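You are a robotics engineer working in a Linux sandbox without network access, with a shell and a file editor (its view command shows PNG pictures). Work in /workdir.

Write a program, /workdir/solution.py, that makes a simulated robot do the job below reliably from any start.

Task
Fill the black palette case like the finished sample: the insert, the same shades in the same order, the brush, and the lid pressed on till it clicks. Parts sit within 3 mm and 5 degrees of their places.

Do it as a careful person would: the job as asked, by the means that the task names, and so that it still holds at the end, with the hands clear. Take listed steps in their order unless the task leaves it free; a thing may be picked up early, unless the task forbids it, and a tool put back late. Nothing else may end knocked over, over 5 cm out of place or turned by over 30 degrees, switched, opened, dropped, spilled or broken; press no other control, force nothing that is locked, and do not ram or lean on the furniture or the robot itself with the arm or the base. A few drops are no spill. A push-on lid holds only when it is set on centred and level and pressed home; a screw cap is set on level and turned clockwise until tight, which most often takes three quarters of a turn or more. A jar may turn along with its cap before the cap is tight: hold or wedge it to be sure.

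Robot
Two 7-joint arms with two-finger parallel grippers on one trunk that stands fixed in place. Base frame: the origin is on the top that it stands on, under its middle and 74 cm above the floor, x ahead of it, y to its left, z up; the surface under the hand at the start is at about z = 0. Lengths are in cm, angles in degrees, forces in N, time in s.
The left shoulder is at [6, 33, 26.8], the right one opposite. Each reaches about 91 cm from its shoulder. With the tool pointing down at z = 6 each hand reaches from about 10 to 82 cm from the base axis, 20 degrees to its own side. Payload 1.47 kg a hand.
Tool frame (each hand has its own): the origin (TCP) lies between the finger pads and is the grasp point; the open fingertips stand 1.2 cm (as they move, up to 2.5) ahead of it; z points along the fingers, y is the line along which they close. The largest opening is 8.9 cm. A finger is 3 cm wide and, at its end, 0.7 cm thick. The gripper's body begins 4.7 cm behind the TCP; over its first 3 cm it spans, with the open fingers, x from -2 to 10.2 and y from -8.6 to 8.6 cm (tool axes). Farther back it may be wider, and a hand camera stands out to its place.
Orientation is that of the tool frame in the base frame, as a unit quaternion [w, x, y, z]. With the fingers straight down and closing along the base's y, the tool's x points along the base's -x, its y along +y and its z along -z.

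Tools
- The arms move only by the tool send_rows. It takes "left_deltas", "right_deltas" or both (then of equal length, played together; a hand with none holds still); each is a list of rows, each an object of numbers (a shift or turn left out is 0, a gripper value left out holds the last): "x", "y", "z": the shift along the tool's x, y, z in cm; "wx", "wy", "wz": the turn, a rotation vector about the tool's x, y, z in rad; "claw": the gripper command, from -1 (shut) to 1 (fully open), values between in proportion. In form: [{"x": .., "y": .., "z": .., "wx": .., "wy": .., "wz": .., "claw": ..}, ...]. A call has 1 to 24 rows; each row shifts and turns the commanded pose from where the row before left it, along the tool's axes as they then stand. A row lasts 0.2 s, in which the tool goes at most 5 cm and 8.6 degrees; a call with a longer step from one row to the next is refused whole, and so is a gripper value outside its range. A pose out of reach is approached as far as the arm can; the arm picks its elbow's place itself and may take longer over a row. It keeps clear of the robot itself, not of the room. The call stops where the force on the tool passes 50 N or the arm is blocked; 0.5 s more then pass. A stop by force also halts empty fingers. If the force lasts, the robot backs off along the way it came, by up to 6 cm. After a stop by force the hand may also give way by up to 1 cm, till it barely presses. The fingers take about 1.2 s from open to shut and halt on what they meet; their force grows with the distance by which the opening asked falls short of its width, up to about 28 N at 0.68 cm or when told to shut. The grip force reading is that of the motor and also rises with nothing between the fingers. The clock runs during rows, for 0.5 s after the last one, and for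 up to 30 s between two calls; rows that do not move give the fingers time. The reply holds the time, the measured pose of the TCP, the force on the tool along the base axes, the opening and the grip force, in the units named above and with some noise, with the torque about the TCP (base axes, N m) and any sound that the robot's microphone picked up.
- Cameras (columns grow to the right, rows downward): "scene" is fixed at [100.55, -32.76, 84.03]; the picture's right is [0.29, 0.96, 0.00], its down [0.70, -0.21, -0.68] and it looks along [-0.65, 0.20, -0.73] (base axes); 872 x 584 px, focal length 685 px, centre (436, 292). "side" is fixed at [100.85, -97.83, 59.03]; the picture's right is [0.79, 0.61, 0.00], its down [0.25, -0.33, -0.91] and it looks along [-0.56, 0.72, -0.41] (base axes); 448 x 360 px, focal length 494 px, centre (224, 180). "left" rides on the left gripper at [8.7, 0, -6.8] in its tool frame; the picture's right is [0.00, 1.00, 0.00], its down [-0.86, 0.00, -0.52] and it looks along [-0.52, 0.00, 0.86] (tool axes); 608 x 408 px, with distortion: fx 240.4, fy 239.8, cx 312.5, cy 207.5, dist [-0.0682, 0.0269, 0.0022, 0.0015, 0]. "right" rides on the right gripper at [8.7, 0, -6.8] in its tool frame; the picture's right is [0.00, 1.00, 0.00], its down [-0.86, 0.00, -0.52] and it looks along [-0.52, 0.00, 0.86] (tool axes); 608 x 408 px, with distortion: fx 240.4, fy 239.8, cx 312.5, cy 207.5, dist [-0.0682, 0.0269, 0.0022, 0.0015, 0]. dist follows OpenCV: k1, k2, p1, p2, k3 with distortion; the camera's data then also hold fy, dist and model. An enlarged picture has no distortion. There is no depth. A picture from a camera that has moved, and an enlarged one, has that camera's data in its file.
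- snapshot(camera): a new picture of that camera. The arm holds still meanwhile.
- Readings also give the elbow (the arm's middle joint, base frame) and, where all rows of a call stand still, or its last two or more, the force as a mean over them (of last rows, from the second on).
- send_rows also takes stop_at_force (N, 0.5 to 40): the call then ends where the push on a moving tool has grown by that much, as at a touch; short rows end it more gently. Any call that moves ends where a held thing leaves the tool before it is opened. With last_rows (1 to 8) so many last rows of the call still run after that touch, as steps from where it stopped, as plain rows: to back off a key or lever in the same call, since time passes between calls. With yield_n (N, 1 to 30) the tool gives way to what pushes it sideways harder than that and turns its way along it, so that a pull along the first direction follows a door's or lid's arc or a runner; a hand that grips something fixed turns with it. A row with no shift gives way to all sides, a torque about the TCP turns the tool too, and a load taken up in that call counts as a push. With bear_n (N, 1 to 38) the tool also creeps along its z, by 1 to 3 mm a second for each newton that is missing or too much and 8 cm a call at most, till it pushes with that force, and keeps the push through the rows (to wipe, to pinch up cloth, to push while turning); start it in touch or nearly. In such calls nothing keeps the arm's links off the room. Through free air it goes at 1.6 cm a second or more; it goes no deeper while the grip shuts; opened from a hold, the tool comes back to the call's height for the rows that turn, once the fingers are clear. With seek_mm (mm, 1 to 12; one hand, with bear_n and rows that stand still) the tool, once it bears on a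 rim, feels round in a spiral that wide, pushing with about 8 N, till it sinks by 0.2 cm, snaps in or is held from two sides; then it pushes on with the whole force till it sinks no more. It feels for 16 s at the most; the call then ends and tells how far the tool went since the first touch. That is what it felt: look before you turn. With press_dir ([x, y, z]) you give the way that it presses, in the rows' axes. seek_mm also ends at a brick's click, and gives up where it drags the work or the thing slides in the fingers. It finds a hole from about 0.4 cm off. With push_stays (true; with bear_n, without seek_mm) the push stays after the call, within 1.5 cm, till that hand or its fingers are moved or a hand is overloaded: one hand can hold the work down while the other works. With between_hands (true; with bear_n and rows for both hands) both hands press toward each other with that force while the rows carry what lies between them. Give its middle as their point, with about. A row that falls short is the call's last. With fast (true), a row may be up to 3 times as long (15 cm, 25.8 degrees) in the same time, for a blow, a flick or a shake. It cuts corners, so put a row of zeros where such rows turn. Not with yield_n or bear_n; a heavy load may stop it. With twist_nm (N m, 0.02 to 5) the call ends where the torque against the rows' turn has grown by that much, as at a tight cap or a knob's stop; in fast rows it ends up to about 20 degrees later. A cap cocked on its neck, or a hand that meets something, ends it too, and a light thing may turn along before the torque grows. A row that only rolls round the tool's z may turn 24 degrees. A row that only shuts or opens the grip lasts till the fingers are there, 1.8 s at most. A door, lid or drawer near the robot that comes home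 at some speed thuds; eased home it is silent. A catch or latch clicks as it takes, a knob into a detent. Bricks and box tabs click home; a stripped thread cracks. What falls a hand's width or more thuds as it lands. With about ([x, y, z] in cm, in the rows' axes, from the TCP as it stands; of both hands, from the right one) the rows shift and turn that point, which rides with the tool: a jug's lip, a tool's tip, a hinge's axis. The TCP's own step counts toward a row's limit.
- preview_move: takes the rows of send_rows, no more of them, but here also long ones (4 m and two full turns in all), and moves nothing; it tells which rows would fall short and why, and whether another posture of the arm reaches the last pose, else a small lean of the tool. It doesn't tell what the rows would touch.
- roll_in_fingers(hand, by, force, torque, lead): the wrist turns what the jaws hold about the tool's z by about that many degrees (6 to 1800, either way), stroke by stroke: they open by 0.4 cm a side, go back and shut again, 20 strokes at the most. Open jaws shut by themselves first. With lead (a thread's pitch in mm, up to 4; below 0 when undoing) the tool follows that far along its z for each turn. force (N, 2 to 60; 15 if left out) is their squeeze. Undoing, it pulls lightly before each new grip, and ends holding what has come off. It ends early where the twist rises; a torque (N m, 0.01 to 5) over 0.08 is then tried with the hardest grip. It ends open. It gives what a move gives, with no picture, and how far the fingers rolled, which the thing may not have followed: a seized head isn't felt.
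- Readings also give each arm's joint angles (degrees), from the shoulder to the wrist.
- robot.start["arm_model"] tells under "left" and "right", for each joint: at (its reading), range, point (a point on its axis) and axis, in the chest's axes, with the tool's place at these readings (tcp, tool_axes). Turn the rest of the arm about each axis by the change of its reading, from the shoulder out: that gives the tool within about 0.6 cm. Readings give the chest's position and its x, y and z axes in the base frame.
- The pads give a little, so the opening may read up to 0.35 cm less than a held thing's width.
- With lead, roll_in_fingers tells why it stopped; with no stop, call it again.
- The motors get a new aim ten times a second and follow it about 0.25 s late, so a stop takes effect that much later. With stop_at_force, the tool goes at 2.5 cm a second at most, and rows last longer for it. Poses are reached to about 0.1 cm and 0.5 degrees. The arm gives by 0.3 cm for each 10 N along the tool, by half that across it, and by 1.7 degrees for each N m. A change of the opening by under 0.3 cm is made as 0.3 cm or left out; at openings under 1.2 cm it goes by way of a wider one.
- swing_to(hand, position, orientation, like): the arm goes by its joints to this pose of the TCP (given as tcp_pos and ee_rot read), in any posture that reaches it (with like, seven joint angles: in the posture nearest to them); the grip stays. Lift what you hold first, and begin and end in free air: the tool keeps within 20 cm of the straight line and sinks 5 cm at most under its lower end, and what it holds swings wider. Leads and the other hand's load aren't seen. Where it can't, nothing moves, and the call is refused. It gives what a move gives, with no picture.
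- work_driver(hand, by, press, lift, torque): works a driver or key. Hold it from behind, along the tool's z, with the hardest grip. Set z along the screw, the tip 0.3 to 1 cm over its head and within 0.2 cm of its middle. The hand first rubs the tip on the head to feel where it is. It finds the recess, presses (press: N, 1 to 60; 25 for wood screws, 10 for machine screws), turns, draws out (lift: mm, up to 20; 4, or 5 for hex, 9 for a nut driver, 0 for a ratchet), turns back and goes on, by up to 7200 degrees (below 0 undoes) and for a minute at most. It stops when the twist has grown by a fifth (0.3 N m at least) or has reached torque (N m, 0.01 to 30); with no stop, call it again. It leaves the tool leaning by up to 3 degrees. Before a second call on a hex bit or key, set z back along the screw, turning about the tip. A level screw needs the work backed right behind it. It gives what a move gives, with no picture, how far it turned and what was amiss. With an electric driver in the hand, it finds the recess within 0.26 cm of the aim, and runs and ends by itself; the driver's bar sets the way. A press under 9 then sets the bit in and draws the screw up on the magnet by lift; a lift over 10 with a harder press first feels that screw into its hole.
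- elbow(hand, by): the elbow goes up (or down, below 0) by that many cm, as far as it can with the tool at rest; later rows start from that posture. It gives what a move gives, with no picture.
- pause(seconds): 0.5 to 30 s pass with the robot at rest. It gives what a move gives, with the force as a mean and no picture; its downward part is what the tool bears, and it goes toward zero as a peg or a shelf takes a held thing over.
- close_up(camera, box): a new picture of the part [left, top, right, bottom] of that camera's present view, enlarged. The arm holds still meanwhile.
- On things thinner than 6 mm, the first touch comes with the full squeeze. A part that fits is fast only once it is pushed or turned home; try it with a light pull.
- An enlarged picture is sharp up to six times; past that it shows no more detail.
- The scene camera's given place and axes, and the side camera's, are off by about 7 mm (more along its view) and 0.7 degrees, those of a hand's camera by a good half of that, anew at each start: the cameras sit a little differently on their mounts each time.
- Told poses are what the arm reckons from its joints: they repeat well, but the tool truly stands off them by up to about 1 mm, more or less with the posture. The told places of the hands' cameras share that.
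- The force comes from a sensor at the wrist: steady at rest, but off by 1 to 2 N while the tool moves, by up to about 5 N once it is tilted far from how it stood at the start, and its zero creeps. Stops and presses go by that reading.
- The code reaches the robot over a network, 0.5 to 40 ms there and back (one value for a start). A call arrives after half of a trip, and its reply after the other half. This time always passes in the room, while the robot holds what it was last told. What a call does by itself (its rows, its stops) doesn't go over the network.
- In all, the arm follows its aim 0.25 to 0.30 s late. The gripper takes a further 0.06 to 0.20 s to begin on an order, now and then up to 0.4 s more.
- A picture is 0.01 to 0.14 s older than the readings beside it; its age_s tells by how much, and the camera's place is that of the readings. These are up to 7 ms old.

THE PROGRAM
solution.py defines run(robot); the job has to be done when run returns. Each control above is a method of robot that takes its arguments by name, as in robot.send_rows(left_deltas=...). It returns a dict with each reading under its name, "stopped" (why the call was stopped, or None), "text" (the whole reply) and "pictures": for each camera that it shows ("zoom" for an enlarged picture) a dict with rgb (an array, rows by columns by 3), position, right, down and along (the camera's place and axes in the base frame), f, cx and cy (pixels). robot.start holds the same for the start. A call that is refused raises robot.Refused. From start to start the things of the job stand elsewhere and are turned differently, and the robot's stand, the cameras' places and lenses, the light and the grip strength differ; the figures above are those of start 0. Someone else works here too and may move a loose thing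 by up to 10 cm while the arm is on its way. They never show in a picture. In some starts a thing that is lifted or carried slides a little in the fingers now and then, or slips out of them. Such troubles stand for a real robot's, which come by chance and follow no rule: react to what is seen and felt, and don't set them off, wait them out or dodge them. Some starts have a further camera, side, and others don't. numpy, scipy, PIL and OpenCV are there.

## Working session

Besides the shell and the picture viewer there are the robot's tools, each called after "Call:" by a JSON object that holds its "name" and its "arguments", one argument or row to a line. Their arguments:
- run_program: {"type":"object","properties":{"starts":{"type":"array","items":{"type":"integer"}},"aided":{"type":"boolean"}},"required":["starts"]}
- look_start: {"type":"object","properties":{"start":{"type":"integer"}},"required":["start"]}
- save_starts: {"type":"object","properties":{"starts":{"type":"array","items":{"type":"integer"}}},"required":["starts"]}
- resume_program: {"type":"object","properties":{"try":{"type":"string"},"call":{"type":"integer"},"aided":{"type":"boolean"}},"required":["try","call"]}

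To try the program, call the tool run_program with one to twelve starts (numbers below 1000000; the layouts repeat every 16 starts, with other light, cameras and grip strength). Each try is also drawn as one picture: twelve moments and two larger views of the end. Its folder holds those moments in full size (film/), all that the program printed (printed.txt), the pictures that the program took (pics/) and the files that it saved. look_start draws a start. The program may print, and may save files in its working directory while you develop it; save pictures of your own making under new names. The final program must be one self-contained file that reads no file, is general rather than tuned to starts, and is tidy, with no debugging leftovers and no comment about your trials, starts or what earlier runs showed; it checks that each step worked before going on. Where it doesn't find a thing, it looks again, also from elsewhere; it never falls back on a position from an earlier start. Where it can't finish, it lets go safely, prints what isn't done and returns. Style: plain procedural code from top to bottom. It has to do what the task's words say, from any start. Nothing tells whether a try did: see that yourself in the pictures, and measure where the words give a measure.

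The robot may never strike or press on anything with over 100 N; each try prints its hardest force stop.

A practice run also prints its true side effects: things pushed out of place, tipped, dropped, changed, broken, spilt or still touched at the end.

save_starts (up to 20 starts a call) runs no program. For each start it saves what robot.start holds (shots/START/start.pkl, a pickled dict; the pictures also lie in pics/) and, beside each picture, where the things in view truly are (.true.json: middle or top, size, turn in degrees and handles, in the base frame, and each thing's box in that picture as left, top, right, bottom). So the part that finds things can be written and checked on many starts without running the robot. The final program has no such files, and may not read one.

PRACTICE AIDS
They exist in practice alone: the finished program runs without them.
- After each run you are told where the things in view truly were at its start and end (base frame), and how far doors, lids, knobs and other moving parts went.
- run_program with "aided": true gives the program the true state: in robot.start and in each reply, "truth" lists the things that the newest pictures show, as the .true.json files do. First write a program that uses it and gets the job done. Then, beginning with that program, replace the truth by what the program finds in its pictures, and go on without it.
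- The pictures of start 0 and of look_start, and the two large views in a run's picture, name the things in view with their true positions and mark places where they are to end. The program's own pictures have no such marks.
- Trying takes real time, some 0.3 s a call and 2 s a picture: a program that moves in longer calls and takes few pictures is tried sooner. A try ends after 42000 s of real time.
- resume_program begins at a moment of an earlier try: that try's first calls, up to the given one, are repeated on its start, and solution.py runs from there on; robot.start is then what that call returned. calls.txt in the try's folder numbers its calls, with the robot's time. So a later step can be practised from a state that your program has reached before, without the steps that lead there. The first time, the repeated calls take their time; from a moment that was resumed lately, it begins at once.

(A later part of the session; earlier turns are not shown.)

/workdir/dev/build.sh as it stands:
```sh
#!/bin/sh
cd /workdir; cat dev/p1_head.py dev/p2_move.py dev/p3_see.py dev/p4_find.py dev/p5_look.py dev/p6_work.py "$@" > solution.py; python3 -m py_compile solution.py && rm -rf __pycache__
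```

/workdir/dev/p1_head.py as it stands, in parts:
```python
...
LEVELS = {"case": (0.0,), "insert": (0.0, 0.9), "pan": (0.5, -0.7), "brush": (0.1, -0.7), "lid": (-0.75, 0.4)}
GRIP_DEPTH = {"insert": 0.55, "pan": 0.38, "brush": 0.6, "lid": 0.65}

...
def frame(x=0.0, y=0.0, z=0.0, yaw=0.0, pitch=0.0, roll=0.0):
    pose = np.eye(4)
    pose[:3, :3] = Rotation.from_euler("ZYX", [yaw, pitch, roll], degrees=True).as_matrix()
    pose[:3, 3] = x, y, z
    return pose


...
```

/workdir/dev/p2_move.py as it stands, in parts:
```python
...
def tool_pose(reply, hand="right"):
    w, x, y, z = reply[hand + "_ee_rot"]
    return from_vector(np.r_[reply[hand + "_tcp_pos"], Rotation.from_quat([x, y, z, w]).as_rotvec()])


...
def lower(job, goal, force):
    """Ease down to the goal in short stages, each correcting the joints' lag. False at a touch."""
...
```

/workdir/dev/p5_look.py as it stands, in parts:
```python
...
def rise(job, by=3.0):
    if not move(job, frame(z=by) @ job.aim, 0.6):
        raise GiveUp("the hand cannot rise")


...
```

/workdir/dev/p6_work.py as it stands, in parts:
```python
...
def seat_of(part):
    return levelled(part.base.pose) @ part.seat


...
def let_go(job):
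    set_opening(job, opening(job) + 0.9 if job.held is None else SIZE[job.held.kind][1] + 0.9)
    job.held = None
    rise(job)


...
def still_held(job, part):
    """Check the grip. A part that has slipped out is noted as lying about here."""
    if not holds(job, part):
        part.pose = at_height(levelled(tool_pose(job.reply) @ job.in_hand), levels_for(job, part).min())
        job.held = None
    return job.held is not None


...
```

```bash
cd /workdir; cat dev/p5_look.py dev/p6_work.py; cat dev/debug.py
```

```text
# ---------------------------------------------------------------- looking for things

def new_thing(name, kind, pose=None, colour=None):
    return SimpleNamespace(name=name, kind=kind, pose=pose, colour=colour, base=None, seat=None, done=False)


def has_its_shade(job, thing, view, pose):
    """Is a pan at this pose nearer to the thing's shade than to any other, and near enough?"""
    if thing.kind != "pan":
        return True
    colour = powder_colour(view, pose, job.correction)
    nearest = min((other for other in job.things if other.kind == "pan"), key=lambda pan: shade_gap(pan.colour, colour))
    return nearest is thing and shade_gap(thing.colour, colour) < 0.45


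def sightings(job, view, thing, levels):
    """Scores and rough poses of what may be the thing in this picture, the likeliest first."""
    found = []
    for score, pose in sorted((hit for z in levels for hit in candidates(job, view, thing.kind, z)), key=lambda hit: -hit[0]):
        if all(apart(pose, other) > 1 for _, other in found) and has_its_shade(job, thing, view, pose):
            found.append((score, pose))
    return found


def recognise(job, view, thing, guess, levels):
    """The thing's exact pose in a close picture, at the guess or else anywhere in it; None if it is not there."""
    def starts():
        yield guess
        yield from (pose for _, pose in sightings(job, view, thing, levels)[:3])

    for start in starts():
        pose, quality = fit_part(job, [view], thing.kind, start, 0.55, 1.0, 0.5 if thing.kind == "case" else 5.0)
        if quality > GOOD_FIT and abs(pose[2, 3] - start[2, 3]) < 1.6 and has_its_shade(job, thing, view, pose):
            if thing.kind == "insert":
                return facing_its_wells(job, view, pose)
            return pose if thing.kind == "brush" else turned_like(pose, guess)
    return None


def levels_for(job, thing):
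    return job.rim + np.array(LEVELS[thing.kind])


def close_look(job, thing, guess):
    """Look at the guess from just above it, from either end, and note the thing's pose if it is there."""
    ahead = easier_way(levelled(guess) if thing.kind != "pan" else frame(*guess[:3, 3], heading(job.case.pose)))
    for way in (ahead, ahead @ frame(yaw=180)):
        goal = hand_for_eye(job, transform(way, (7.8, 0, 13.5)), heading(way))
        goal = at_height(goal, max(goal[2, 3], safe_height(job, goal, goal)))
        if reachable(job, goal) and travel(job, goal):
            view = look_at(job, corners(thing.kind, guess, 1.3))
            pose = recognise(job, view, thing, guess, levels_for(job, thing))
            if pose is not None:
                thing.pose = pose
                return True
    return False


def wide_views(job, spot=None):
    """Pictures from high up: first of the spot, then all along the bench, from ever other places."""
    case = easier_way(levelled(job.case.pose))
    stations = [] if spot is None else [(spot, 28, 0), (spot, 34, 180)]
    stations += [(transform(case, (x, y, 0)), 36, turn)
                 for y, turn in ((0, 180), (-10, 0), (10, 0)) for x in (-24, -8, 8, 24)]
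    for place, height, turn in stations:
        goal = hand_for_eye(job, (*place[:2], job.rim + height), heading(case) + turn, 14)
        if reachable(job, goal) and travel(job, goal):
            yield take_picture(job, VIEW_PAST_FINGERS)


def locate(job, thing):
    """Measure the thing from close by: where it was last, or else wherever wider looks show it."""
    set_opening(job, min(SIZE[thing.kind][1] + 3, FULL_OPENING))
    if thing.pose is not None and close_look(job, thing, thing.pose):
        return
    for view in wide_views(job, None if thing.pose is None else thing.pose[:3, 3]):
        for _, pose in sightings(job, view, thing, levels_for(job, thing))[:2]:
            if close_look(job, thing, pose if thing.pose is None or thing.kind == "brush" else turned_like(pose, thing.pose)):
                return
    raise GiveUp(f"the {thing.name} is nowhere to be seen")


# ---------------------------------------------------------------- getting ready

def calibrate_camera(job, guess):
    """Fit the case and the camera's seat on the hand to views from all round. True if the case is there."""
    stations = [((7, 0, 16), 0, 0), ((7, 5, 16), 0, 0), ((7, -5, 16), 0, 0), ((2, 0, 22), 0, 20),
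                ((-7, 0, 16), 180, 0), ((-7, 5, 16), 180, 0), ((-7, -5, 16), 180, 0), ((-2, 0, 22), 180, 20),
                ((0, 2, 20), 90, 20), ((0, -2, 20), -90, 20)]
    goals = [hand_for_eye(job, transform(guess, eye), heading(guess) + yaw, tilt) for eye, yaw, tilt in stations]
    views = []
    for goal in sorted(goals, key=lambda goal: -wrist_turn(goal)[0]):
        if abs(wrist_turn(goal)[0]) < 140 and reachable(job, goal) and travel(job, goal):
            views.append(look_at(job, corners("case", guess, 1.8)))
    if len(views) < 5:
        return False
    pose, quality = fit_part(job, views, "case", guess, 1.2, 2.0, 0.3, calibrate=True)
    if quality < 0.8:
        job.correction = np.eye(4)
        return False
    job.case.pose, job.rim = levelled(pose), pose[2, 3]
    return True


def find_case(job):
    for shift, yaw in (((0, 0), 45), ((-12, 12), 90), ((10, -12), 0), ((0, 0), -45)):
        if swing(job, hand_for_eye(job, WORK_AREA + (*shift, 42), yaw, 20)):
            view = take_picture(job, WHOLE_VIEW)
            for _, guess in candidates(job, view, "case", job.rim)[:2]:
                pose, quality = fit_part(job, [view], "case", guess, 0.8, 0.5, 0.5)
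                if quality > GOOD_FIT and calibrate_camera(job, levelled(pose)):
                    return
    raise GiveUp("the case is nowhere to be seen")


def touch_down(job, spot):
    """Set the shut fingers down on this level spot. True if they met it at about its height."""
    goal = easier_way(levelled(spot)) @ frame(z=tip_reach(0)) @ DOWN
    if not travel(job, frame(z=1.8) @ goal):
        return False
    set_opening(job, 0)
    return not lower(job, frame(z=-0.6) @ goal, 3) and tip_height(job) < spot[2, 3] + 0.9


def rise(job, by=3.0):
    if not move(job, frame(z=by) @ job.aim, 0.6):
        raise GiveUp("the hand cannot rise")


def feel_height(job):
    """Touch the case's floor, and make the camera's heights agree with the fingertips'."""
    locate(job, job.case)
    floor = job.case.pose @ frame(z=-CASE_DEPTH)
    if not touch_down(job, floor):
        raise GiveUp("the case's floor is not where it was seen")
    offset = tip_height(job) - floor[2, 3]
    job.correction = inv(job.mount) @ frame(z=-offset) @ job.mount @ job.correction
    job.case.pose = frame(z=offset) @ job.case.pose
    job.rim = job.case.pose[2, 3]
    rise(job)
    set_opening(job, FULL_OPENING)


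def sample_in(job, view):
    """The pose of the sample's insert in this picture, or None."""
    for _, row in candidates(job, view, "sample", job.rim + SAMPLE_HEIGHT + 0.4)[:2]:
        guesses = [row @ frame(yaw=yaw, roll=roll) @ frame(y=-WELLS[0][1])
                   for yaw in (0, 180) for roll in (SAMPLE_TILT, -SAMPLE_TILT)]
        pose, quality = max((fit_part(job, [view], "insert", guess, 0.5, 0.5, 2.0) for guess in guesses), key=lambda fit: fit[1])
        if quality > GOOD_FIT:
            return facing_its_wells(job, view, pose)
    return None


def read_sample(job, rough):
    """Look at the sample from several sides. Returns each look's five shades, and which way its brush points."""
    looks, gold = [], 0.0
    for turn, back in ((-40, 8), (0, 13), (40, 8)):
        way = frame(*rough[:3, 3], np.degrees(np.arctan2(rough[1, 2], rough[0, 2])) + turn)
        goal = hand_for_eye(job, transform(way, (back, 0, 22)), heading(way), 10)
        if not (reachable(job, goal) and travel(job, goal)):
            continue
        view = look_at(job, corners("case", rough, 1.5))
        pose, quality = fit_part(job, [view], "insert", rough, 0.6, 1.0, 3.0)
        if quality > GOOD_FIT:
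            job.sample = pose
            looks.append([powder_colour(view, pose @ frame(x, y), job.correction) for x, y in WELLS])
            ends = np.array([[(side * x, SLOT_Y, 0) for x in np.linspace(2.8, 5.4, 20)] for side in (1, -1)])
            ahead, behind = np.nan_to_num(goldness(colours_at(view, transform(pose, ends), job.correction))).mean(axis=1)
            gold += ahead - behind
    return looks, 0 if gold > 0 else 180


def note_things(job, view, best):
    """Note where this picture shows the insert, the brush, the lid and any pans not met before."""
    for thing in (job.insert, job.brush, job.lid):
        for score, pose in candidates(job, view, thing.kind, levels_for(job, thing)[0])[:1]:
            if score > best.get(thing.name, 0):
                best[thing.name], thing.pose = score, pose
    for score, pose in candidates(job, view, "pan", job.rim + LEVELS["pan"][0]):
        if score > 0.78 and not any(covers(thing, pose[:3, 3], 0.5) for thing in job.things if thing.pose is not None):
            job.things.append(new_thing("spare pan", "pan", pose, powder_colour(view, pose, job.correction)))


def survey(job):
    """Find the sample and the parts. Returns the pans in the sample's order, and its brush's heading."""
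    views, best, looks, brush_turn, noted = [], {}, [], 0, 0
    for view in wide_views(job):
        views.append(view)
        if len(views) < 4:
            continue
        for seen in sorted(views[noted:], key=lambda seen: apart(seen.told, job.case.pose)):
            rough = None if looks else sample_in(job, seen)
            if rough is not None:
                looks, brush_turn = read_sample(job, rough)
        if not looks:
            continue
        job.screens[:] = [(job.sample @ frame(z=0.3), (8.7, 3.4))]
        for seen in views[noted:]:
            note_things(job, seen, best)
        noted = len(views)
        pans = [thing for thing in job.things if thing.kind == "pan"][:12]
        if len(pans) >= len(WELLS):
            order, misfit = min((match_shades(look, [pan.colour for pan in pans]) for look in looks), key=lambda match: match[1])
            if misfit < 35:
                return [pans[i] for i in order], brush_turn
    raise GiveUp("the sample's shades are not all among the pans" if looks else "the sample is nowhere to be seen")


def plan(job):
    """The parts in the order of the work, each with its seat in the case or in the insert."""
    pans, brush_turn = survey(job)
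    job.case.pose = turned_like(job.case.pose, job.sample)
    job.insert.base, job.insert.seat = job.case, frame(z=SIZE["insert"][3] - CASE_DEPTH)
    for number, (pan, well) in enumerate(zip(pans, WELLS), 1):
        pan.name, pan.base, pan.seat = f"shade {number}", job.insert, frame(*well, SIZE["pan"][3] - WELL_DEPTH)
    job.brush.base, job.brush.seat = job.insert, frame(0, SLOT_Y, SIZE["brush"][3] - SLOT_DEPTH, brush_turn)
    job.lid.base, job.lid.seat = job.case, frame(z=SIZE["lid"][3])
    return [job.insert, *pans, job.brush, job.lid]


# ---------------------------------------------------------------- handling parts

def seat_of(part):
    return levelled(part.base.pose) @ part.seat


def squared(kind, pose, like):
    """The pose without the turn that the part's shape leaves open: a pan's heading, the brush's roll."""
    if kind == "pan":
        return pose @ frame(yaw=heading(like) - heading(pose))
    if kind == "brush":
        return frame(*pose[:3, 3], heading(pose), -np.degrees(np.arcsin(pose[2, 0])))
    return turned_like(pose, like) if kind == "lid" else pose


def choose_grip(job, part, failed):
    """A tool pose and an opening with room for the fingers, in reach and unlike the grips that failed."""
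    _, width, above, _ = SIZE[part.kind]
    pose = squared(part.kind, part.pose, job.aim)
    pose = pose if lean(pose) > 2.5 else levelled(pose)
    turns = range(0, 360, 30 if part.kind == "pan" else 180)
    shifts = {"pan": [0], "brush": [0, -1, 1, -2.5]}.get(part.kind, [0, -1.5, 1.5, -3, 3, -4.5, 4.5])
    options = []
    for turn, shift, room in product(turns, shifts, (0.7, 0.35)):
        grip = pose @ frame(x=shift, z=above - GRIP_DEPTH[part.kind] + tip_reach(width), yaw=turn) @ DOWN
        fingers = transform(grip, finger_points(width + 2 * room))
        crowding = np.clip(skyline(job, fingers, 0.3, part) - fingers[:, 2], 0, None).max()
        again = sum(gap(grip, old)[0] < 1.2 and gap(grip, old)[1] < 40 for old in failed)
        cost = 20 * crowding + 3 * again + 0.3 * abs(shift) - room + abs(wrap(heading(grip) - heading(job.aim))) / 100
        if abs(wrist_turn(grip)[0]) < 155:
            options.append((cost, grip, width + 2 * room))
    for _, grip, span in sorted(options, key=lambda option: option[0]):
        if reachable(job, grip):
            return grip, span, inv(grip) @ pose
    raise GiveUp(f"the {part.name} is out of reach")


def holds(job, part):
    return -0.35 < opening(job) - SIZE[part.kind][1] < 0.25


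def let_go(job):
    set_opening(job, opening(job) + 0.9 if job.held is None else SIZE[job.held.kind][1] + 0.9)
    job.held = None
    rise(job)


def pick_up(job, part, failed):
    grip, span, in_hand = choose_grip(job, part, failed)
    set_opening(job, span)
    if not travel(job, grip @ frame(z=-2.5)):
        failed.append(grip)
        return False
    send(job, grip @ frame(z=-1.0), 0.5, stop_at_force=4) and lower(job, grip, 3)
    short = to_vector(inv(tool_pose(job.reply)) @ grip)[2]
    if short > GRIP_DEPTH[part.kind] - 0.25:
        failed.append(grip)
        rise(job)
        return False
    set_opening(job, SIZE[part.kind][1] - 0.8)
    job.held, job.in_hand, job.source = part, frame(z=short) @ in_hand, tool_pose(job.reply)
    if not holds(job, part):
        failed.append(grip)
        set_opening(job, span)
        job.held = None
        rise(job)
        return False
    rise(job, 1.5)
    return True


def put_back(job):
    """Set what is held down where it was taken from."""
    if job.held is not None:
        if travel(job, job.source @ frame(z=-1.5)):
            lower(job, job.source, 3)
        job.held.pose = tool_pose(job.reply) @ job.in_hand
        let_go(job)


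def still_held(job, part):
    """Check the grip. A part that has slipped out is noted as lying about here."""
    if not holds(job, part):
        part.pose = at_height(levelled(tool_pose(job.reply) @ job.in_hand), levels_for(job, part).min())
        job.held = None
    return job.held is not None


def measure_load(job, part):
    """See how the part sits in the fingers now. True if the picture shows it."""
    guess = tool_pose(job.reply) @ job.in_hand
    view = look_at(job, corners(part.kind, guess, 1.0))
    pose = recognise(job, view, part, guess, [guess[2, 3]])
    if pose is None or gap(pose, guess)[0] > 3:
        return False
    job.in_hand = inv(view.tool) @ squared(part.kind, pose, guess)
    return True


def check_base(job, part):
    """Look past the load at the case or the insert. True if it is still in its place."""
    base = part.base
    view = look_at(job, corners(base.kind, base.pose, 0.9))
    length, width, above, below = SIZE[part.kind]
    view.screens = [(view.tool @ job.in_hand @ frame(z=z), (length / 2 + 0.2, width / 2 + 0.2)) for z in (above, -below)]
    pose, quality = fit_part(job, [view], base.kind, base.pose, 0.3, 0.05 if base is job.case else 0.3, 0.3)
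    if quality < GOOD_FIT or apart(pose, base.pose) > 0.25:
        return False
    if base is job.insert:
        base.pose = pose
    return True


def press(job, done):
    """Push with growing force, giving way sideways, until done says so; then ease off."""
    reached = False
    for force in (8, 14, 20, 26, 32, 38, 38):
        x, y, _ = 0.012 * job.aim[:3, :3].T @ job.reply["right_wrist_force"]
        job.reply = job.robot.send_rows(right_deltas=[{"x": float(x), "y": float(y)}] + [{"z": 0}] * 7, bear_n=force)
        reached = done()
        if reached or job.reply["stopped"]:
            break
    job.reply = job.robot.send_rows(right_deltas=[{"z": 0}] * 8, bear_n=1)
    job.aim = tool_pose(job.reply)
    return reached


def hand_at_seat(job, part):
    """The tool pose that puts the held part on its seat."""
    seat = seat_of(part)
    if part.kind in ("pan", "lid"):
        seat = turned_like(seat, easier_way(seat) @ DOWN @ job.in_hand)
    if part.kind == "pan":
        return easier_way(seat) @ DOWN @ frame(*-job.in_hand[:3, 3])
    return seat @ inv(job.in_hand)


def set_in(job, part):
    """Carry the held part to its seat and let go of it there. False if it has to go back."""
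    for _ in range(3):
        # A wide part hides the case, so both are looked at with the part beside it.
        aside = -7.5 * np.sign(transform(inv(job.case.pose), job.sample[:3, 3])[1]) if part.base is job.case else part.seat[1, 3]
        lookout = frame(*transform(part.base.pose, (0, aside, 0)), heading(hand_at_seat(job, part))) @ DOWN
        arrived = travel(job, at_height(lookout, safe_height(job, lookout, lookout)))
        if not still_held(job, part):
            return True
        if not (arrived and measure_load(job, part) and check_base(job, part)):
            return not still_held(job, part)
        goal = hand_at_seat(job, part)
        if not travel(job, frame(z=1.7) @ goal):
            return not still_held(job, part)
        lower(job, frame(z=-0.05) @ goal, 3)
        if not still_held(job, part):
            rise(job)
            return True

        def height():
            return tool_pose(job.reply)[2, 3] - goal[2, 3]

        if height() < 0.75 and (part is not job.insert or press(job, lambda: height() < 0.3)):
            part.pose = seat_of(part)
            let_go(job)
            return True
        rise(job, 2.0)
    return False


def in_place(part):
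    off = inv(seat_of(part)) @ part.pose
    x, y, z = np.abs(off[:3, 3])
    skew = abs(wrap(heading(off)))
    if part.kind == "pan":
        return np.hypot(x, y) < 0.22 and z < 0.15 and lean(off) < 4.5
    if part.kind == "brush":
        return x < 0.35 and y < 0.22 and skew < 2
    return np.hypot(x, y) < 0.35 and z < 0.9 and (skew if part.kind == "insert" else min(skew, 180 - skew)) < 2


def push_insert_home(job):
    """Press the insert down until the fingertips feel its top at the height it has on the case's floor."""
    seat = seat_of(job.insert)
    for x in (0, -4.6, 4.6, 0):
        touched = touch_down(job, seat @ frame(x, -0.5))
        if touched:
            press(job, lambda: tip_height(job) < seat[2, 3] + 0.02)
        home = touched and x == 0 and tip_height(job) < seat[2, 3] + 0.1
        rise(job)
        if home:
            job.insert.pose = seat
            return True
    return False


def click_lid_shut(job):
    """Press on the lid until it is heard to click and is felt to be down."""
    top = seat_of(job.lid) @ frame(z=SIZE["lid"][2])
    for x in (0, -4, 4):
        clicked = touch_down(job, top @ frame(x)) and press(job, lambda: any(sound in str(job.reply.get("heard")) for sound in ("click", "snap")))
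        down = tip_height(job) < top[2, 3] + 0.25
        rise(job)
        if clicked and down:
            return True
    return False


def fit_in(job, part):
    """Bring the part into its seat, looking after each try whether it is there."""
    failed = []
    locate(job, part.base)
    for _ in range(TRIES):
        locate(job, part)
        if in_place(part) and {"insert": push_insert_home, "lid": click_lid_shut}.get(part.kind, bool)(job):
            part.done = True
            return
        if pick_up(job, part, failed) and not set_in(job, part):
            put_back(job)
            locate(job, part.base)
    raise GiveUp(f"the {part.name} will not go into its place")


def withdraw(job):
    try:
        put_back(job)
    except GiveUp as trouble:
        print("Trouble:", trouble)
    move(job, at_height(job.aim, max(job.aim[2, 3], 22.0)))


def run(robot):
    lens, hand = robot.start["pictures"]["right"], tool_pose(robot.start)
    job = SimpleNamespace(robot=robot, reply=robot.start, aim=hand, held=None, in_hand=None, source=None,
                          lens=lens, mount=inv(hand) @ camera_pose(lens), correction=np.eye(4), screens=[],
                          rim=WORK_AREA[2], sample=None)
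    job.things = [new_thing(kind, kind) for kind in ("case", "insert", "brush", "lid")]
    job.case, job.insert, job.brush, job.lid = job.things
    parts = [job.insert, new_thing("shades", "pan"), job.brush, job.lid]
    try:
        park_left_arm(job)
        find_case(job)
        feel_height(job)
        parts = plan(job)
        for part in parts[:-1]:
            fit_in(job, part)
        fit_in(job, job.lid)
        print("Done: the case is filled like the sample and its lid has clicked shut.")
    except (GiveUp, robot.Refused) as trouble:
        print(f"Stopped: {trouble}. Not done: {', '.join(part.name for part in parts if not part.done)}.")
    withdraw(job)


# ---- debug wrappers (development only)
import pickle as _pk, time as _tm
_LOG = open('log.txt', 'w'); _VIEWS = []; _FITS = []
np.set_printoptions(suppress=True, linewidth=200, precision=2)
def log(*a): print(*a, file=_LOG, flush=True)
def show(p): return 'None' if p is None else '(%.2f %.2f %.2f y%.1f t%.1f)' % (*p[:3, 3], heading(p), lean(p))
_take = take_picture
def take_picture(job, box):
    v = _take(job, box); v.n = len(_VIEWS); _VIEWS.append(v); return v
_fit = fit_part
def fit_part(job, views, kind, guess, *a, **k):
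    p, q = _fit(job, views, kind, guess, *a, **k)
    _FITS.append(([v.n for v in views], kind, guess, p, q, job.correction, [list(v.screens) for v in views], a, k))
    log('    fit#%d' % (len(_FITS) - 1), kind, [v.n for v in views], 'from', show(guess), '->', show(p), 'q%.2f' % q)
    return p, q
_send = send
def send(job, goal, step=4.0, **o):
    ok = _send(job, goal, step, **o); r = job.reply
    e = to_vector(inv(tool_pose(r)) @ goal)
    extra = [l for l in r['text'].splitlines() if any(w in l.lower() for w in ('sound', 'click', 'thud', 'heard'))]
    log('  t%.0f send' % r['time_s'], show(goal), o or '', 'err', e[:3], np.degrees(e[3:]), 'F', r['right_wrist_force'], 'w', opening(job), r['stopped'] or '', *extra)
    return ok
_open = set_opening
def set_opening(job, width):
    _open(job, width); log('  open %.2f ->' % width, opening(job), job.reply['right_grip_force'], 'F', job.reply['right_wrist_force'], show(tool_pose(job.reply)))
def _trace(name, tell=lambda r, *a: ''):
    f = globals()[name]
    def g(job, *a, **k):
        label = ' '.join(x.name if hasattr(x, 'name') else '' for x in a)
        log('>', name, label)
        r = f(job, *a, **k)
        log('<', name, label, r if isinstance(r, (bool, np.bool_)) else '', tell(r, job, *a), 't%.0f' % job.reply['time_s'])
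        return r
    globals()[name] = g
_trace('locate', lambda r, job, t: show(t.pose) + (' off seat ' + show(inv(seat_of(t)) @ t.pose) if t.base is not None and apart(seat_of(t), t.pose) < 3 else ''))
_trace('pick_up', lambda r, job, *a: show(job.in_hand))
_trace('measure_load', lambda r, job, *a: show(job.in_hand))
_trace('check_base', lambda r, job, p: show(p.base.pose))
_trace('feel_height', lambda r, job: (job.rim, to_vector(job.correction) * [1, 1, 1, 57, 57, 57]))
_trace('plan', lambda r, job: (show(job.sample), [(t.name, show(t.pose), t.colour) for t in job.things]))
_trace('let_go', lambda r, job: '')
_trace('touch_down', lambda r, job, s: 'felt %.2f' % (tip_height(job) - s[2, 3]))
for _n in ('set_in', 'put_back', 'fit_in', 'push_insert_home', 'click_lid_shut'): _trace(_n)
_press = press
def press(job, done):
    def d():
        r = done(); log('   press', show(tool_pose(job.reply)), job.reply['right_wrist_force'], opening(job), job.reply.get('heard'), [l for l in job.reply['text'].splitlines() if 'heard' in l], job.reply['stopped'], r); return r
    r = _press(job, d); log('   eased', show(tool_pose(job.reply)), job.reply['right_wrist_force']); return r
_match = match_shades
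def match_shades(w, o):
    r = _match(w, o); log('   match', np.round(w).tolist(), r); return r
_shade = has_its_shade
def has_its_shade(job, thing, view, pose):
    r = _shade(job, thing, view, pose)
    if thing.kind == 'pan':
        c = powder_colour(view, pose, job.correction); log('    shade', c.round(), thing.colour.round(), '%.2f' % shade_gap(c, thing.colour), r)
    return r
_cand = candidates
def candidates(job, view, kind, z):
    r = _cand(job, view, kind, z); log('    cand', kind, view.n, '%.1f' % z, *['%.2f(%.1f %.1f %.0f)' % (s, *p[:2, 3], heading(p)) for s, p in r[:9]]); return r
_reach = reachable
def reachable(job, goal):
    r = _reach(job, goal)
    if not r: log('    unreachable', show(goal))
    return r
_run = run
def run(robot):
    try: _run(robot)
    finally:
        for v in _VIEWS: v.rgb = cv2.imencode('.png', v.rgb.astype(np.uint8))[1]
        _pk.dump(dict(views=_VIEWS, fits=_FITS), open('D.pkl', 'wb'))
        log('cpu', _tm.process_time())
```

```bash
cd /workdir; cat dev/pics.py; cat dev/off.py; python3 dev/pics.py 012 20,21,22,23 2 0.8
```

```text
import sys,pickle,glob,cv2,numpy as np
def load(run):
    f=glob.glob(f'/workdir/runs/{run}/D.pkl') or glob.glob(f'/workdir/runs/{run}*/D.pkl'); assert len(f)==1,f
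    D=pickle.load(open(f[0],'rb'))
    for v in D['views']: v.rgb=cv2.imdecode(v.rgb,1).astype(np.float32)
    return D
def sheet(ims,cols=2,scale=1.0,out='/tmp/a.png'):
    ims=[cv2.resize(np.clip(i,0,255).astype(np.uint8),(int(608*scale),int(408*scale)),interpolation=cv2.INTER_AREA) for i in ims]
    while len(ims)%cols: ims.append(ims[0]*0)
    cv2.imwrite(out,np.vstack([np.hstack(ims[k:k+cols]) for k in range(0,len(ims),cols)])[...,::-1])
if __name__=='__main__':
    D=load(sys.argv[1]); ims=[]
    for n in sys.argv[2].split(','):
        im=D['views'][int(n)].rgb.astype(np.uint8); cv2.putText(im,n,(5,25),0,0.8,(255,0,0),2); ims.append(im)
    sheet(ims,int(sys.argv[3]) if len(sys.argv)>3 else 2,float(sys.argv[4]) if len(sys.argv)>4 else 1)
import sys,pickle,glob,time
sys.path.insert(0,'/workdir/dev')
from pics import load,sheet
exec(''.join(open(f'/workdir/dev/{n}.py').read() for n in ('p1_head','p2_move','p3_see','p4_find')))
LAST=[]
np.set_printoptions(suppress=True,linewidth=200,precision=2)
def show(p): return '(%.2f %.2f %.2f y%.1f t%.1f)'%(*p[:3,3],heading(p),lean(p))
def draw(job,view,kind,pose,reach=0.15):
    im=np.clip(view.rgb,0,255).astype(np.uint8).copy()
    e=find_edges(view,kind,pose,job.correction,reach)
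    if len(e):
        for m,r in zip(project(view,transform(pose,e[:,:3]),job.correction),e):
            cv2.circle(im,tuple(np.round((m-.5)*16).astype(int)),16,(0,0,255),-1,cv2.LINE_AA,4)
            cv2.circle(im,tuple(np.round((r[3:5]-.5)*16).astype(int)),16,(0,255,0) if r[7] else (255,0,0),-1,cv2.LINE_AA,4)
    return im
def sides(job,view,kind,pose,reach=0.15):
    e=find_edges(view,kind,pose,job.correction,reach); r=edge_errors(view,e,pose,job.correction)
    return ' '.join('%d:%.3f(%d)'%(k,np.median(r[(e[:,8]==k)&(e[:,7]>0)]),np.sum((e[:,8]==k)&(e[:,7]>0))) for k in np.unique(e[e[:,7]>0,8]))
```

View /tmp/a.png

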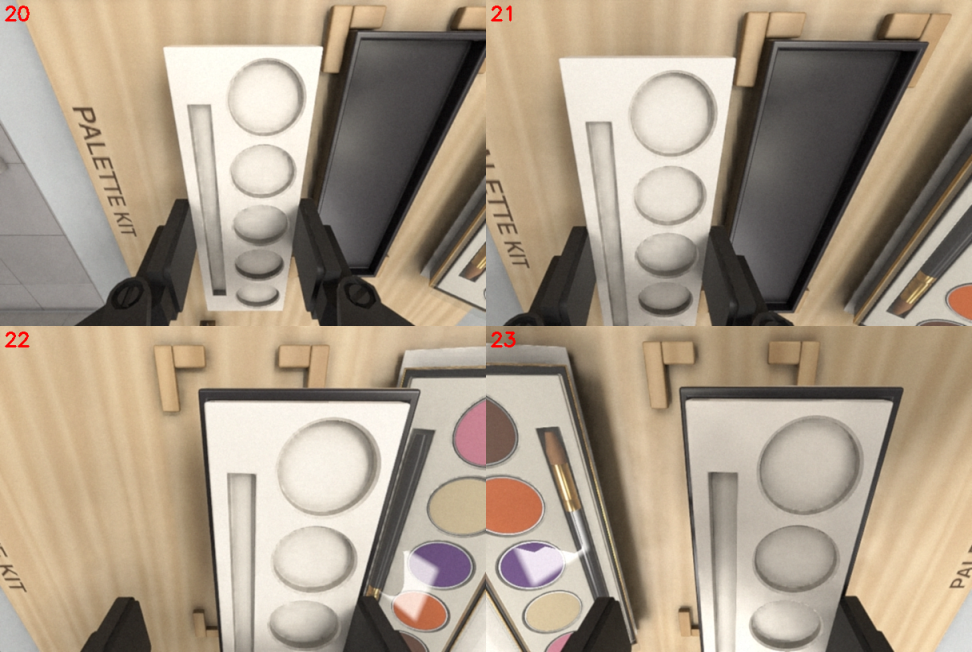

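```bash
cd /workdir; grep -n -A14 'check_base insert True' runs/012_start0/log.txt | head -5; awk '/check_base insert True/{f=1} f{print; n++} n>42{exit}' runs/012_start0/log.txt | cut -c1-230; ls runs/012_start0 runs/012_start0/film; python3 dev/pics.py 012 22 1 1.7
```

```text
104:< check_base insert True (37.68 -16.07 1.99 y135.2 t0.2) t145
105-  t146 send (37.75 -15.97 6.48 y-44.9 t0.1)  err [ 0.11 -0.04  0.02] [-0.05 -0.03  0.39] F [0.1, 0.2, 0.1] w 5.08 
106-  t147 send (37.75 -15.97 5.87 y-44.9 t0.1)  err [ 0.16  0.02 -0.05] [0.1  0.04 0.5 ] F [0.1, 0.1, 0.2] w 5.08 
107-  t148 send (37.81 -16.05 5.62 y-45.2 t0.2) {'stop_at_force': 3} err [ 0.16  0.04 -0.02] [-0.01 -0.37  0.29] F [0.1, 0.2, 0.1] w 5.08 
108-  t149 send (37.82 -16.09 5.37 y-45.2 t0.2) {'stop_at_force': 3} err [ 0.14 -0.03 -0.01] [ 0.01 -0.13  0.28] F [0.0, 0.1, 0.0] w 5.08 
< check_base insert True (37.68 -16.07 1.99 y135.2 t0.2) t145
  t146 send (37.75 -15.97 6.48 y-44.9 t0.1)  err [ 0.11 -0.04  0.02] [-0.05 -0.03  0.39] F [0.1, 0.2, 0.1] w 5.08 
  t147 send (37.75 -15.97 5.87 y-44.9 t0.1)  err [ 0.16  0.02 -0.05] [0.1  0.04 0.5 ] F [0.1, 0.1, 0.2] w 5.08 
  t148 send (37.81 -16.05 5.62 y-45.2 t0.2) {'stop_at_force': 3} err [ 0.16  0.04 -0.02] [-0.01 -0.37  0.29] F [0.1, 0.2, 0.1] w 5.08 
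  t149 send (37.82 -16.09 5.37 y-45.2 t0.2) {'stop_at_force': 3} err [ 0.14 -0.03 -0.01] [ 0.01 -0.13  0.28] F [0.0, 0.1, 0.0] w 5.08 
  t150 send (37.84 -16.07 5.12 y-45.2 t0.2) {'stop_at_force': 3} err [ 0.16 -0.05 -0.01] [ 0.01 -0.09  0.27] F [0.0, 0.3, 0.1] w 5.08 
  t152 send (37.88 -16.06 4.87 y-45.2 t0.1) {'stop_at_force': 3} err [ 0.11 -0.02 -0.02] [ 0.01 -0.04  0.27] F [0.0, 0.2, 0.1] w 5.08 
  t153 send (37.85 -16.05 4.62 y-45.2 t0.1) {'stop_at_force': 3} err [0.08 0.01 0.11] [0.   0.01 0.26] F [-0.2, 0.3, -0.7] w 5.08 stopped in row 3 (right hand): the force on the tool changed by as much as was asked; the commanded 
   press (37.86 -15.97 4.70 y-44.9 t0.1) [-1.1, -2.2, 7.0] 5.08 None [] None False
   press (37.90 -15.98 4.54 y-45.0 t0.3) [-3.5, -1.7, 13.1] 5.08 None [] None False
   press (37.88 -15.98 4.50 y-45.0 t0.3) [-6.2, -3.0, 19.6] 5.08 None [] None False
   press (37.91 -15.97 4.30 y-45.0 t0.3) [-6.7, -4.8, 25.2] 5.08 None [] None True
   eased (37.69 -15.98 4.32 y-44.9 t0.3) [0.7, 0.5, 0.3]
> let_go 
  open 5.98 -> 6.0 0.1 F [0.4, 0.5, -0.7] (37.69 -15.98 4.29 y-44.9 t0.3)
  t167 send (37.69 -15.98 7.32 y-44.9 t0.3)  err [ 0.01 -0.09 -0.03] [-0. -0. -0.] F [0.0, 0.2, -0.6] w 6.0 
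< let_go    t167
< set_in insert True  t167
> locate insert
  open 8.07 -> 8.08 0.1 F [0.0, 0.2, -0.6] (37.63 -16.04 7.26 y-44.9 t0.3)
  t170 send (37.27 -15.63 9.53 y-44.8 t0.0)  err [ 0.05 -0.08 -0.08] [-0.04 -0.11 -0.1 ] F [0.2, 0.2, -1.1] w 8.04 
    fit#14 insert [22] from (37.68 -16.07 2.41 y135.2 t0.0) -> (37.84 -16.19 2.51 y135.2 t3.7) q0.17
    cand insert 22 2.0 0.21(36.4 -16.1 136) 0.20(34.6 -17.7 134) 0.14(34.8 -14.4 136)
    cand insert 22 2.9 0.23(36.3 -16.1 136) 0.14(34.8 -14.6 136) 0.13(33.3 -13.1 134)
    fit#15 insert [22] from (36.34 -16.14 2.91 y136.0 t0.0) -> (36.47 -16.08 2.42 y134.9 t1.8) q0.29
    fit#16 insert [22] from (34.63 -17.71 2.01 y134.0 t0.0) -> (34.82 -17.72 2.45 y135.1 t3.3) q0.54
    fit#17 insert [22] from (34.84 -14.64 2.91 y136.0 t0.0) -> (35.15 -14.77 2.43 y135.0 t0.8) q0.22
  t178 send (38.08 -16.52 9.53 y135.2 t0.0)  err [-0.04  0.06 -0.02] [-0.   -0.    0.16] F [-0.2, 0.2, -0.6] w 8.08 
    fit#18 insert [23] from (37.68 -16.07 2.41 y135.2 t0.0) -> (37.96 -15.70 1.69 y135.8 t4.1) q0.26
    cand insert 23 2.0 0.20(41.7 -13.5 136) 0.12(34.1 -13.5 46) 0.12(40.2 -14.8 136)
    cand insert 23 2.9 0.13(38.8 -16.2 134) 0.10(33.3 -15.6 136) 0.10(36.4 -11.0 46)
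    fit#19 insert [23] from (41.74 -13.46 2.01 y136.0 t0.0) -> (41.44 -13.52 2.27 y135.6 t8.3) q0.70
< locate insert  (41.44 -13.52 2.27 y-44.4 t8.3) t178
> pick_up insert 
  open 6.47 -> 6.43 0.0 F [-0.1, 0.2, -0.6] (38.01 -16.53 9.48 y135.1 t0.0)
  t183 send (37.86 -10.86 6.51 y135.6 t8.3)  err [ 0.03  0.11 -0.04] [-0.07  0.11  0.07] F [0.0, 0.1, -0.8] w 6.43 
  t184 send (37.99 -10.69 5.03 y135.6 t8.3) {'stop_at_force': 4} err [-0.04  0.13 -0.01] [-0.12  0.    0.1 ] F [-0.1, -0.1, 0.0] w 6.48 
  t185 send (38.08 -10.62 4.79 y135.5 t8.4) {'stop_at_force': 3} err [-0.02  0.09  0.02] [-0.15  0.11  0.13] F [-0.1, 0.1, 0.3] w 6.43 
  t186 send (38.11 -10.58 4.55 y135.5 t8.4) {'stop_at_force': 3} err [-0.02  0.11  0.04] [-0.19  0.17  0.17] F [0.0, 0.1, 0.2] w 6.43 
  t187 send (38.14 -10.54 4.30 y135.5 t8.5) {'stop_at_force': 3} err [0.03 0.   0.03] [-0.24  0.24  0.21] F [0.0, 0.3, 0.2] w 6.43 
  t188 send (38.10 -10.53 4.05 y135.4 t8.5) {'stop_at_force': 3} err [-0.01  0.12  0.08] [-0.28  0.3   0.25] F [0.0, 0.3, 0.3] w 6.48 
  t189 send (38.15 -10.50 3.97 y135.4 t8.6) {'stop_at_force': 3} err [-0.03  0.07  0.06] [-0.32  0.37  0.29] F [0.3, 0.2, 0.5] w 6.48 
  open 4.28 -> 4.72 13.3 F [0.1, 0.3, 8.3] (38.37 -10.40 4.47 y135.7 t9.3)
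runs/012_start0:
D.pkl
calls.txt
film
film.png
log.txt
pics
printed.txt
solution.py

runs/012_start0/film:
00_0s.png
01_24s.png
02_46s.png
03_64s.png
04_108s.png
05_137s.png
06_172s.png
07_219s.png
08_275s.png
09_328s.png
10_404s.png
11_493s.png
```

View /tmp/a.png

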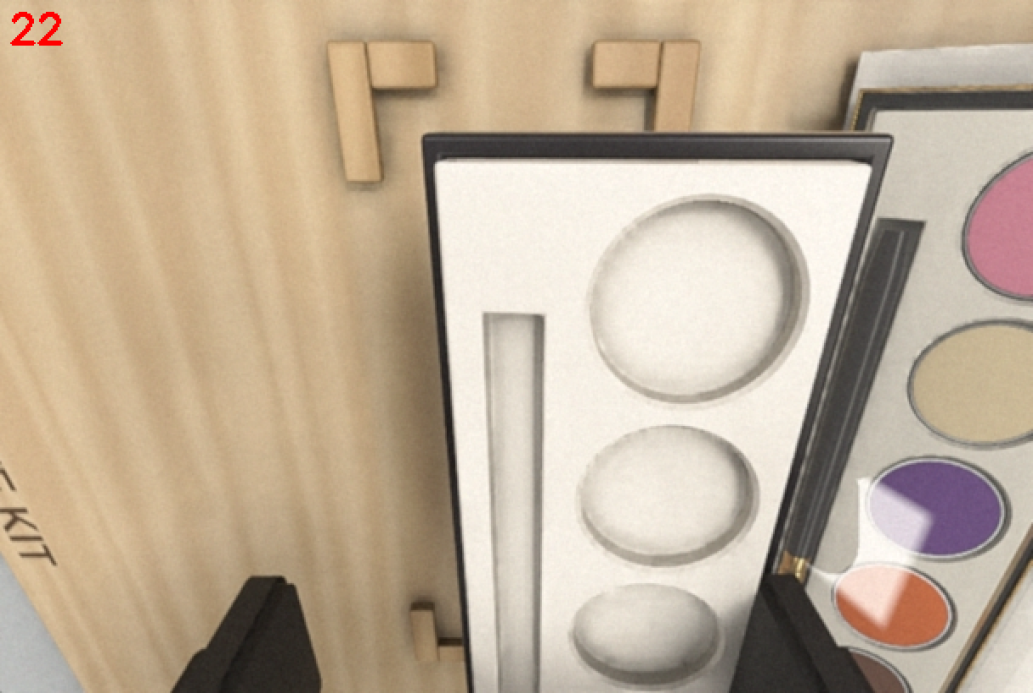

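```bash
cd /workdir; python3 - <<'E'
import re
p='dev/p6_work.py'; s=open(p).read()
old=s[s.index("        lower(job, frame(z=-0.05) @ goal, 3)\n"):s.index("        rise(job, 2.0)\n    return False")]
new='''        # The insert is only started in its tight seat: any lower, the fingers would wedge between it and the rim.
        short, force = (0.35, 5) if part is job.insert else (-0.05, 3)
        lower(job, frame(z=short) @ goal, force)
        if not still_held(job, part):
            rise(job)
            return True
        if tool_pose(job.reply)[2, 3] - goal[2, 3] < 0.8:
            part.pose = seat_of(part)
            let_go(job)
            return True
'''
s=s.replace(old,new); open(p,'w').write(s)
p='dev/p1_head.py'; s=open(p).read()
s=s.replace('"insert": 0.55, "pan"','"insert": 0.5, "pan"'); open(p,'w').write(s)
E
cat dev/build.sh; dev/build.sh dev/debug.py
```

```text
#!/bin/sh
cd /workdir; cat dev/p1_head.py dev/p2_move.py dev/p3_see.py dev/p4_find.py dev/p5_look.py dev/p6_work.py "$@" > solution.py; python3 -m py_compile solution.py && rm -rf __pycache__
```

Call:
{"name": "run_program", "arguments": {
  "starts": [0]
}}

```text
start 0: the program ran to its end; ended at 532 s after 471 calls; force stops 0; side effects: none; picture: runs/013_start0/film.png
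truly, at the start (base frame, cm): palette insert middle [22.3, 5.8, 1.5], turned -42.0 degrees; pink eyeshadow middle [52.6, -37.2, 2.3], turned 135.0 degrees; cream eyeshadow middle [44.4, -29.1, 2.3], turned 135.0 degrees; purple eyeshadow middle [62.4, -27.3, 2.3], turned 135.0 degrees; orange eyeshadow middle [54.3, -19.2, 2.3], turned 135.0 degrees; brown eyeshadow middle [53.5, -28.3, 2.3], turned 135.0 degrees; eye brush middle [30.6, 6.6, 2.1], turned 135.0 degrees; palette lid middle [13.7, -6.2, 1.4], turned 43.0 degrees; blue eyeshadow middle [48.5, -33.2, 2.3], turned 135.0 degrees; finished sample middle [30.1, -23.6, 3.9], turned 135.0 degrees; green eyeshadow middle [49.4, -24.2, 2.3], turned 135.0 degrees; palette case middle [37.7, -16.0, 1.5], turned 135.0 degrees; palette kit board middle [38.4, -15.3, 1.1], turned 135.0 degrees
truly, at the end (base frame, cm): palette insert middle [37.7, -16.0, 1.9], turned 135.0 degrees; pink eyeshadow middle [52.2, -37.5, 2.3], turned 136.0 degrees; cream eyeshadow middle [44.4, -29.1, 2.3], turned 135.0 degrees; purple eyeshadow middle [62.5, -27.3, 2.3], turned 135.0 degrees; orange eyeshadow middle [54.3, -19.2, 2.3], turned 135.0 degrees; brown eyeshadow middle [53.5, -28.3, 2.3], turned 135.0 degrees; eye brush middle [30.6, 6.6, 2.1], turned 135.0 degrees; palette lid middle [13.7, -6.2, 1.4], turned 43.0 degrees; palette case middle [37.7, -16.1, 1.5], turned 135.0 degrees; finished sample middle [30.1, -23.6, 3.9], turned 135.0 degrees; palette kit board middle [38.4, -15.3, 1.1], turned 135.0 degrees; green eyeshadow middle [49.4, -24.2, 2.3], turned 135.0 degrees; blue eyeshadow middle [48.5, -33.2, 2.3], turned 135.0 degrees
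Stopped: the shade 1 will not go into its place. Not done: shade 1, shade 2, shade 3, shade 4, shade 5, brush, lid.
```

```bash
cd /workdir; awk '/> set_in insert/{f=1} f' runs/013_start0/log.txt | grep -v ' send ' | cut -c1-200 | head -120
```

```text
> set_in insert
> measure_load insert
    fit#12 insert [20] from (42.93 -10.63 4.81 y135.0 t0.6) -> (42.91 -10.72 4.78 y135.2 t0.6) q1.00
< measure_load insert True (0.05 0.08 1.68 y180.0 t0.2) t147
> check_base insert
    fit#13 case [21] from (37.71 -16.04 2.01 y135.1 t0.3) -> (37.71 -16.03 2.01 y134.7 t0.3) q1.00
< check_base insert True (37.71 -16.04 2.01 y135.1 t0.3) t148
> let_go 
  open 5.98 -> 6.04 0.0 F [-0.2, 0.0, 0.3] (37.70 -15.90 4.67 y-44.8 t0.3)
< let_go    t161
< set_in insert True  t161
> locate insert
  open 8.07 -> 8.11 0.0 F [0.1, 0.2, 0.1] (37.72 -15.91 7.65 y-45.3 t0.2)
    fit#14 insert [22] from (37.71 -16.04 2.43 y135.1 t0.0) -> (37.71 -16.01 3.04 y135.2 t0.4) q1.00
< locate insert  (37.71 -16.01 3.04 y135.2 t0.4) off seat (0.02 -0.02 0.61 y0.2 t0.4) t164
> push_insert_home 
> touch_down 
  open 0.00 -> 0.0 22.3 F [0.0, 0.2, 0.2] (38.08 -15.73 6.63 y-45.4 t0.4)
< touch_down  True felt 0.54 t175
   press (38.19 -15.68 5.39 y-44.9 t0.3) [-1.6, -0.5, 8.9] 0.0 None [] None False
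   press (38.23 -15.68 5.28 y-45.0 t0.3) [-2.7, -1.1, 11.4] 0.0 None [] None False
   press (38.26 -15.63 5.00 y-45.0 t0.4) [-5.2, -4.0, 20.5] 0.0 None [] None False
   press (38.24 -15.69 4.81 y-45.0 t0.3) [-7.6, -3.9, 27.7] 0.0 None [] None True
   eased (37.98 -15.82 4.86 y-44.9 t0.2) [-0.2, 0.2, 0.5]
< push_insert_home  True  t187
< fit_in insert   t187
> fit_in shade 1
> locate insert
  open 8.07 -> 8.11 0.1 F [0.1, 0.1, 0.0] (37.96 -15.76 7.82 y-44.9 t0.2)
    fit#15 insert [23] from (37.71 -16.04 2.43 y135.1 t0.0) -> (37.68 -16.07 2.51 y135.1 t0.3) q1.00
< locate insert  (37.68 -16.07 2.51 y135.1 t0.3) off seat (0.01 0.04 0.08 y-0.0 t0.3) t192
> locate shade 1
  open 5.60 -> 5.64 0.0 F [-0.1, 0.2, 0.0] (37.28 -15.60 9.54 y-44.9 t0.2)
    fit#16 pan [24] from (52.60 -37.29 2.50 y0.0 t0.0) -> (53.22 -37.82 3.74 y0.6 t7.5) q0.42
    cand pan 24 2.5 0.83(52.7 -37.3 0)
    cand pan 24 1.3 0.81(52.1 -36.6 0)
    shade [216. 134. 155.] [254. 180. 204.] 0.17 True
    fit#17 pan [24] from (52.71 -37.28 2.50 y0.0 t0.0) -> (53.02 -37.67 3.35 y0.1 t7.6) q0.30
    fit#18 pan [25] from (52.60 -37.29 2.50 y0.0 t0.0) -> (52.58 -37.28 2.53 y-0.0 t0.2) q1.00
    shade [190. 114. 134.] [254. 180. 204.] 0.25 True
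< locate shade 1  (52.58 -37.28 2.53 y-0.0 t0.2) t206
> pick_up shade 1 
  open 4.00 -> 4.04 0.0 F [-0.1, 0.1, 0.1] (53.05 -37.68 9.69 y135.0 t0.2)
  open 1.80 -> 2.59 27.9 F [-0.1, 0.3, 0.6] (52.65 -37.31 4.59 y135.0 t0.6)
< pick_up shade 1  True (0.00 0.00 2.06 y0.0 t0.0) t220
> set_in shade 1
> measure_load shade 1
    fit#19 pan [26] from (37.03 -16.66 4.05 y-44.8 t0.2) -> (37.14 -16.78 4.06 y-44.7 t1.1) q0.67
    shade [124.  72.  84.] [254. 180. 204.] 0.49 False
    cand pan 26 4.0 0.50(37.1 -16.5 0)
    shade [128.  75.  86.] [254. 180. 204.] 0.47 False
< measure_load shade 1 False (0.00 0.00 2.06 y0.0 t0.0) t226
< set_in shade 1 False  t226
> put_back 
> let_go 
  open 3.50 -> 3.44 0.1 F [-0.1, 0.4, 0.3] (52.66 -37.29 4.58 y135.2 t0.7)
< let_go    t243
< put_back    t243
> locate insert
  open 8.07 -> 8.11 0.0 F [-0.1, 0.2, 0.0] (52.65 -37.35 7.57 y135.2 t0.7)
    fit#20 insert [27] from (37.68 -16.07 2.51 y135.1 t0.3) -> (37.67 -16.05 2.51 y135.1 t0.3) q1.00
< locate insert  (37.67 -16.05 2.51 y135.1 t0.3) off seat (0.03 0.04 0.08 y-0.0 t0.3) t253
> locate shade 1
  open 5.60 -> 5.59 0.1 F [0.0, 0.3, 0.4] (37.28 -15.61 9.73 y-44.9 t0.1)
    fit#21 pan [28] from (52.64 -37.30 2.52 y135.2 t0.7) -> (52.51 -37.31 2.53 y135.2 t0.2) q0.97
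    shade [222. 137. 158.] [254. 180. 204.] 0.16 True
< locate shade 1  (52.51 -37.31 2.53 y135.2 t0.2) t262
> pick_up shade 1 
  open 4.00 -> 4.0 0.1 F [-0.2, 0.3, 0.2] (52.17 -36.94 9.65 y-44.9 t0.1)
  open 1.80 -> 2.59 27.8 F [0.0, 0.3, 0.4] (52.48 -37.27 4.56 y-44.9 t0.1)
< pick_up shade 1  True (-0.00 -0.00 2.03 y0.0 t0.0) t275
> set_in shade 1
> measure_load shade 1
    fit#22 pan [29] from (37.12 -16.66 4.12 y-44.9 t0.1) -> (37.18 -16.75 4.16 y-45.0 t1.1) q0.86
    shade [127.  76.  88.] [254. 180. 204.] 0.46 False
    cand pan 29 4.1
< measure_load shade 1 False (-0.00 -0.00 2.03 y0.0 t0.0) t278
< set_in shade 1 False  t278
> put_back 
> let_go 
  open 3.50 -> 3.44 0.0 F [-0.1, 0.2, 0.4] (52.50 -37.26 4.56 y-45.2 t0.1)
< let_go    t291
< put_back    t291
> locate insert
  open 8.07 -> 8.11 0.1 F [0.1, 0.3, 0.3] (52.46 -37.29 7.53 y-45.2 t0.1)
    fit#23 insert [30] from (37.67 -16.05 2.51 y135.1 t0.3) -> (37.68 -16.06 2.55 y135.1 t0.3) q1.00
< locate insert  (37.68 -16.06 2.55 y135.1 t0.3) off seat (0.02 0.04 0.12 y0.0 t0.3) t299
> locate shade 1
  open 5.60 -> 5.64 0.2 F [-0.1, 0.2, 0.4] (37.29 -15.68 9.85 y-45.2 t0.5)
    fit#24 pan [31] from (52.54 -37.24 2.54 y-45.2 t0.5) -> (52.48 -37.35 2.53 y-45.2 t0.3) q0.98
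    shade [244. 152. 175.] [254. 180. 204.] 0.12 True
< locate shade 1  (52.48 -37.35 2.53 y-45.2 t0.3) t307
> pick_up shade 1 
  open 4.00 -> 4.0 0.1 F [-0.1, 0.3, 0.4] (52.06 -36.87 9.79 y-45.2 t0.4)
  open 1.80 -> 2.59 27.3 F [0.0, 0.2, 0.4] (52.46 -37.30 4.58 y-44.9 t0.3)
< pick_up shade 1  True (-0.00 -0.00 2.10 y-0.0 t0.0) t321
> set_in shade 1
> measure_load shade 1
    fit#25 pan [32] from (37.14 -16.57 4.23 y-45.0 t0.3) -> (37.10 -16.62 4.25 y-45.1 t0.6) q0.82
    shade [127.  75.  87.] [254. 180. 204.] 0.47 False
    cand pan 32 4.2
< measure_load shade 1 False (-0.00 -0.00 2.10 y-0.0 t0.0) t324
< set_in shade 1 False  t324
> put_back 
> let_go 
  open 3.50 -> 3.44 0.0 F [0.0, 0.2, 0.5] (52.47 -37.31 4.60 y-45.1 t0.1)
< let_go    t337
< put_back    t337
> locate insert
  open 8.07 -> 8.04 0.1 F [-0.3, 0.3, 0.3] (52.48 -37.32 7.60 y-45.1 t0.1)
    fit#26 insert [33] from (37.68 -16.06 2.55 y135.1 t0.3) -> (37.64 -16.05 2.52 y135.1 t0.3) q1.00
< locate insert  (37.64 -16.05 2.52 y135.1 t0.3) off seat (0.05 0.05 0.10 y-0.0 t0.3) t345
> locate shade 1
  open 5.60 -> 5.64 0.1 F [-0.2, 0.0, 0.6] (37.31 -15.57 9.93 y-45.1 t0.3)
    fit#27 pan [34] from (52.47 -37.31 2.50 y-45.1 t0.1) -> (52.42 -37.38 2.55 y-45.1 t0.1) q1.00
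    shade [239. 149. 171.] [254. 180. 204.] 0.13 True
< locate shade 1  (52.42 -37.38 2.55 y-45.1 t0.1) t353
> pick_up shade 1 
  open 4.00 -> 3.96 0.0 F [-0.1, 0.1, 0.3] (51.92 -36.95 9.81 y-45.0 t0.3)
  open 1.80 -> 2.59 27.2 F [-0.1, 0.0, 0.4] (52.45 -37.31 4.66 y-45.0 t0.1)
```

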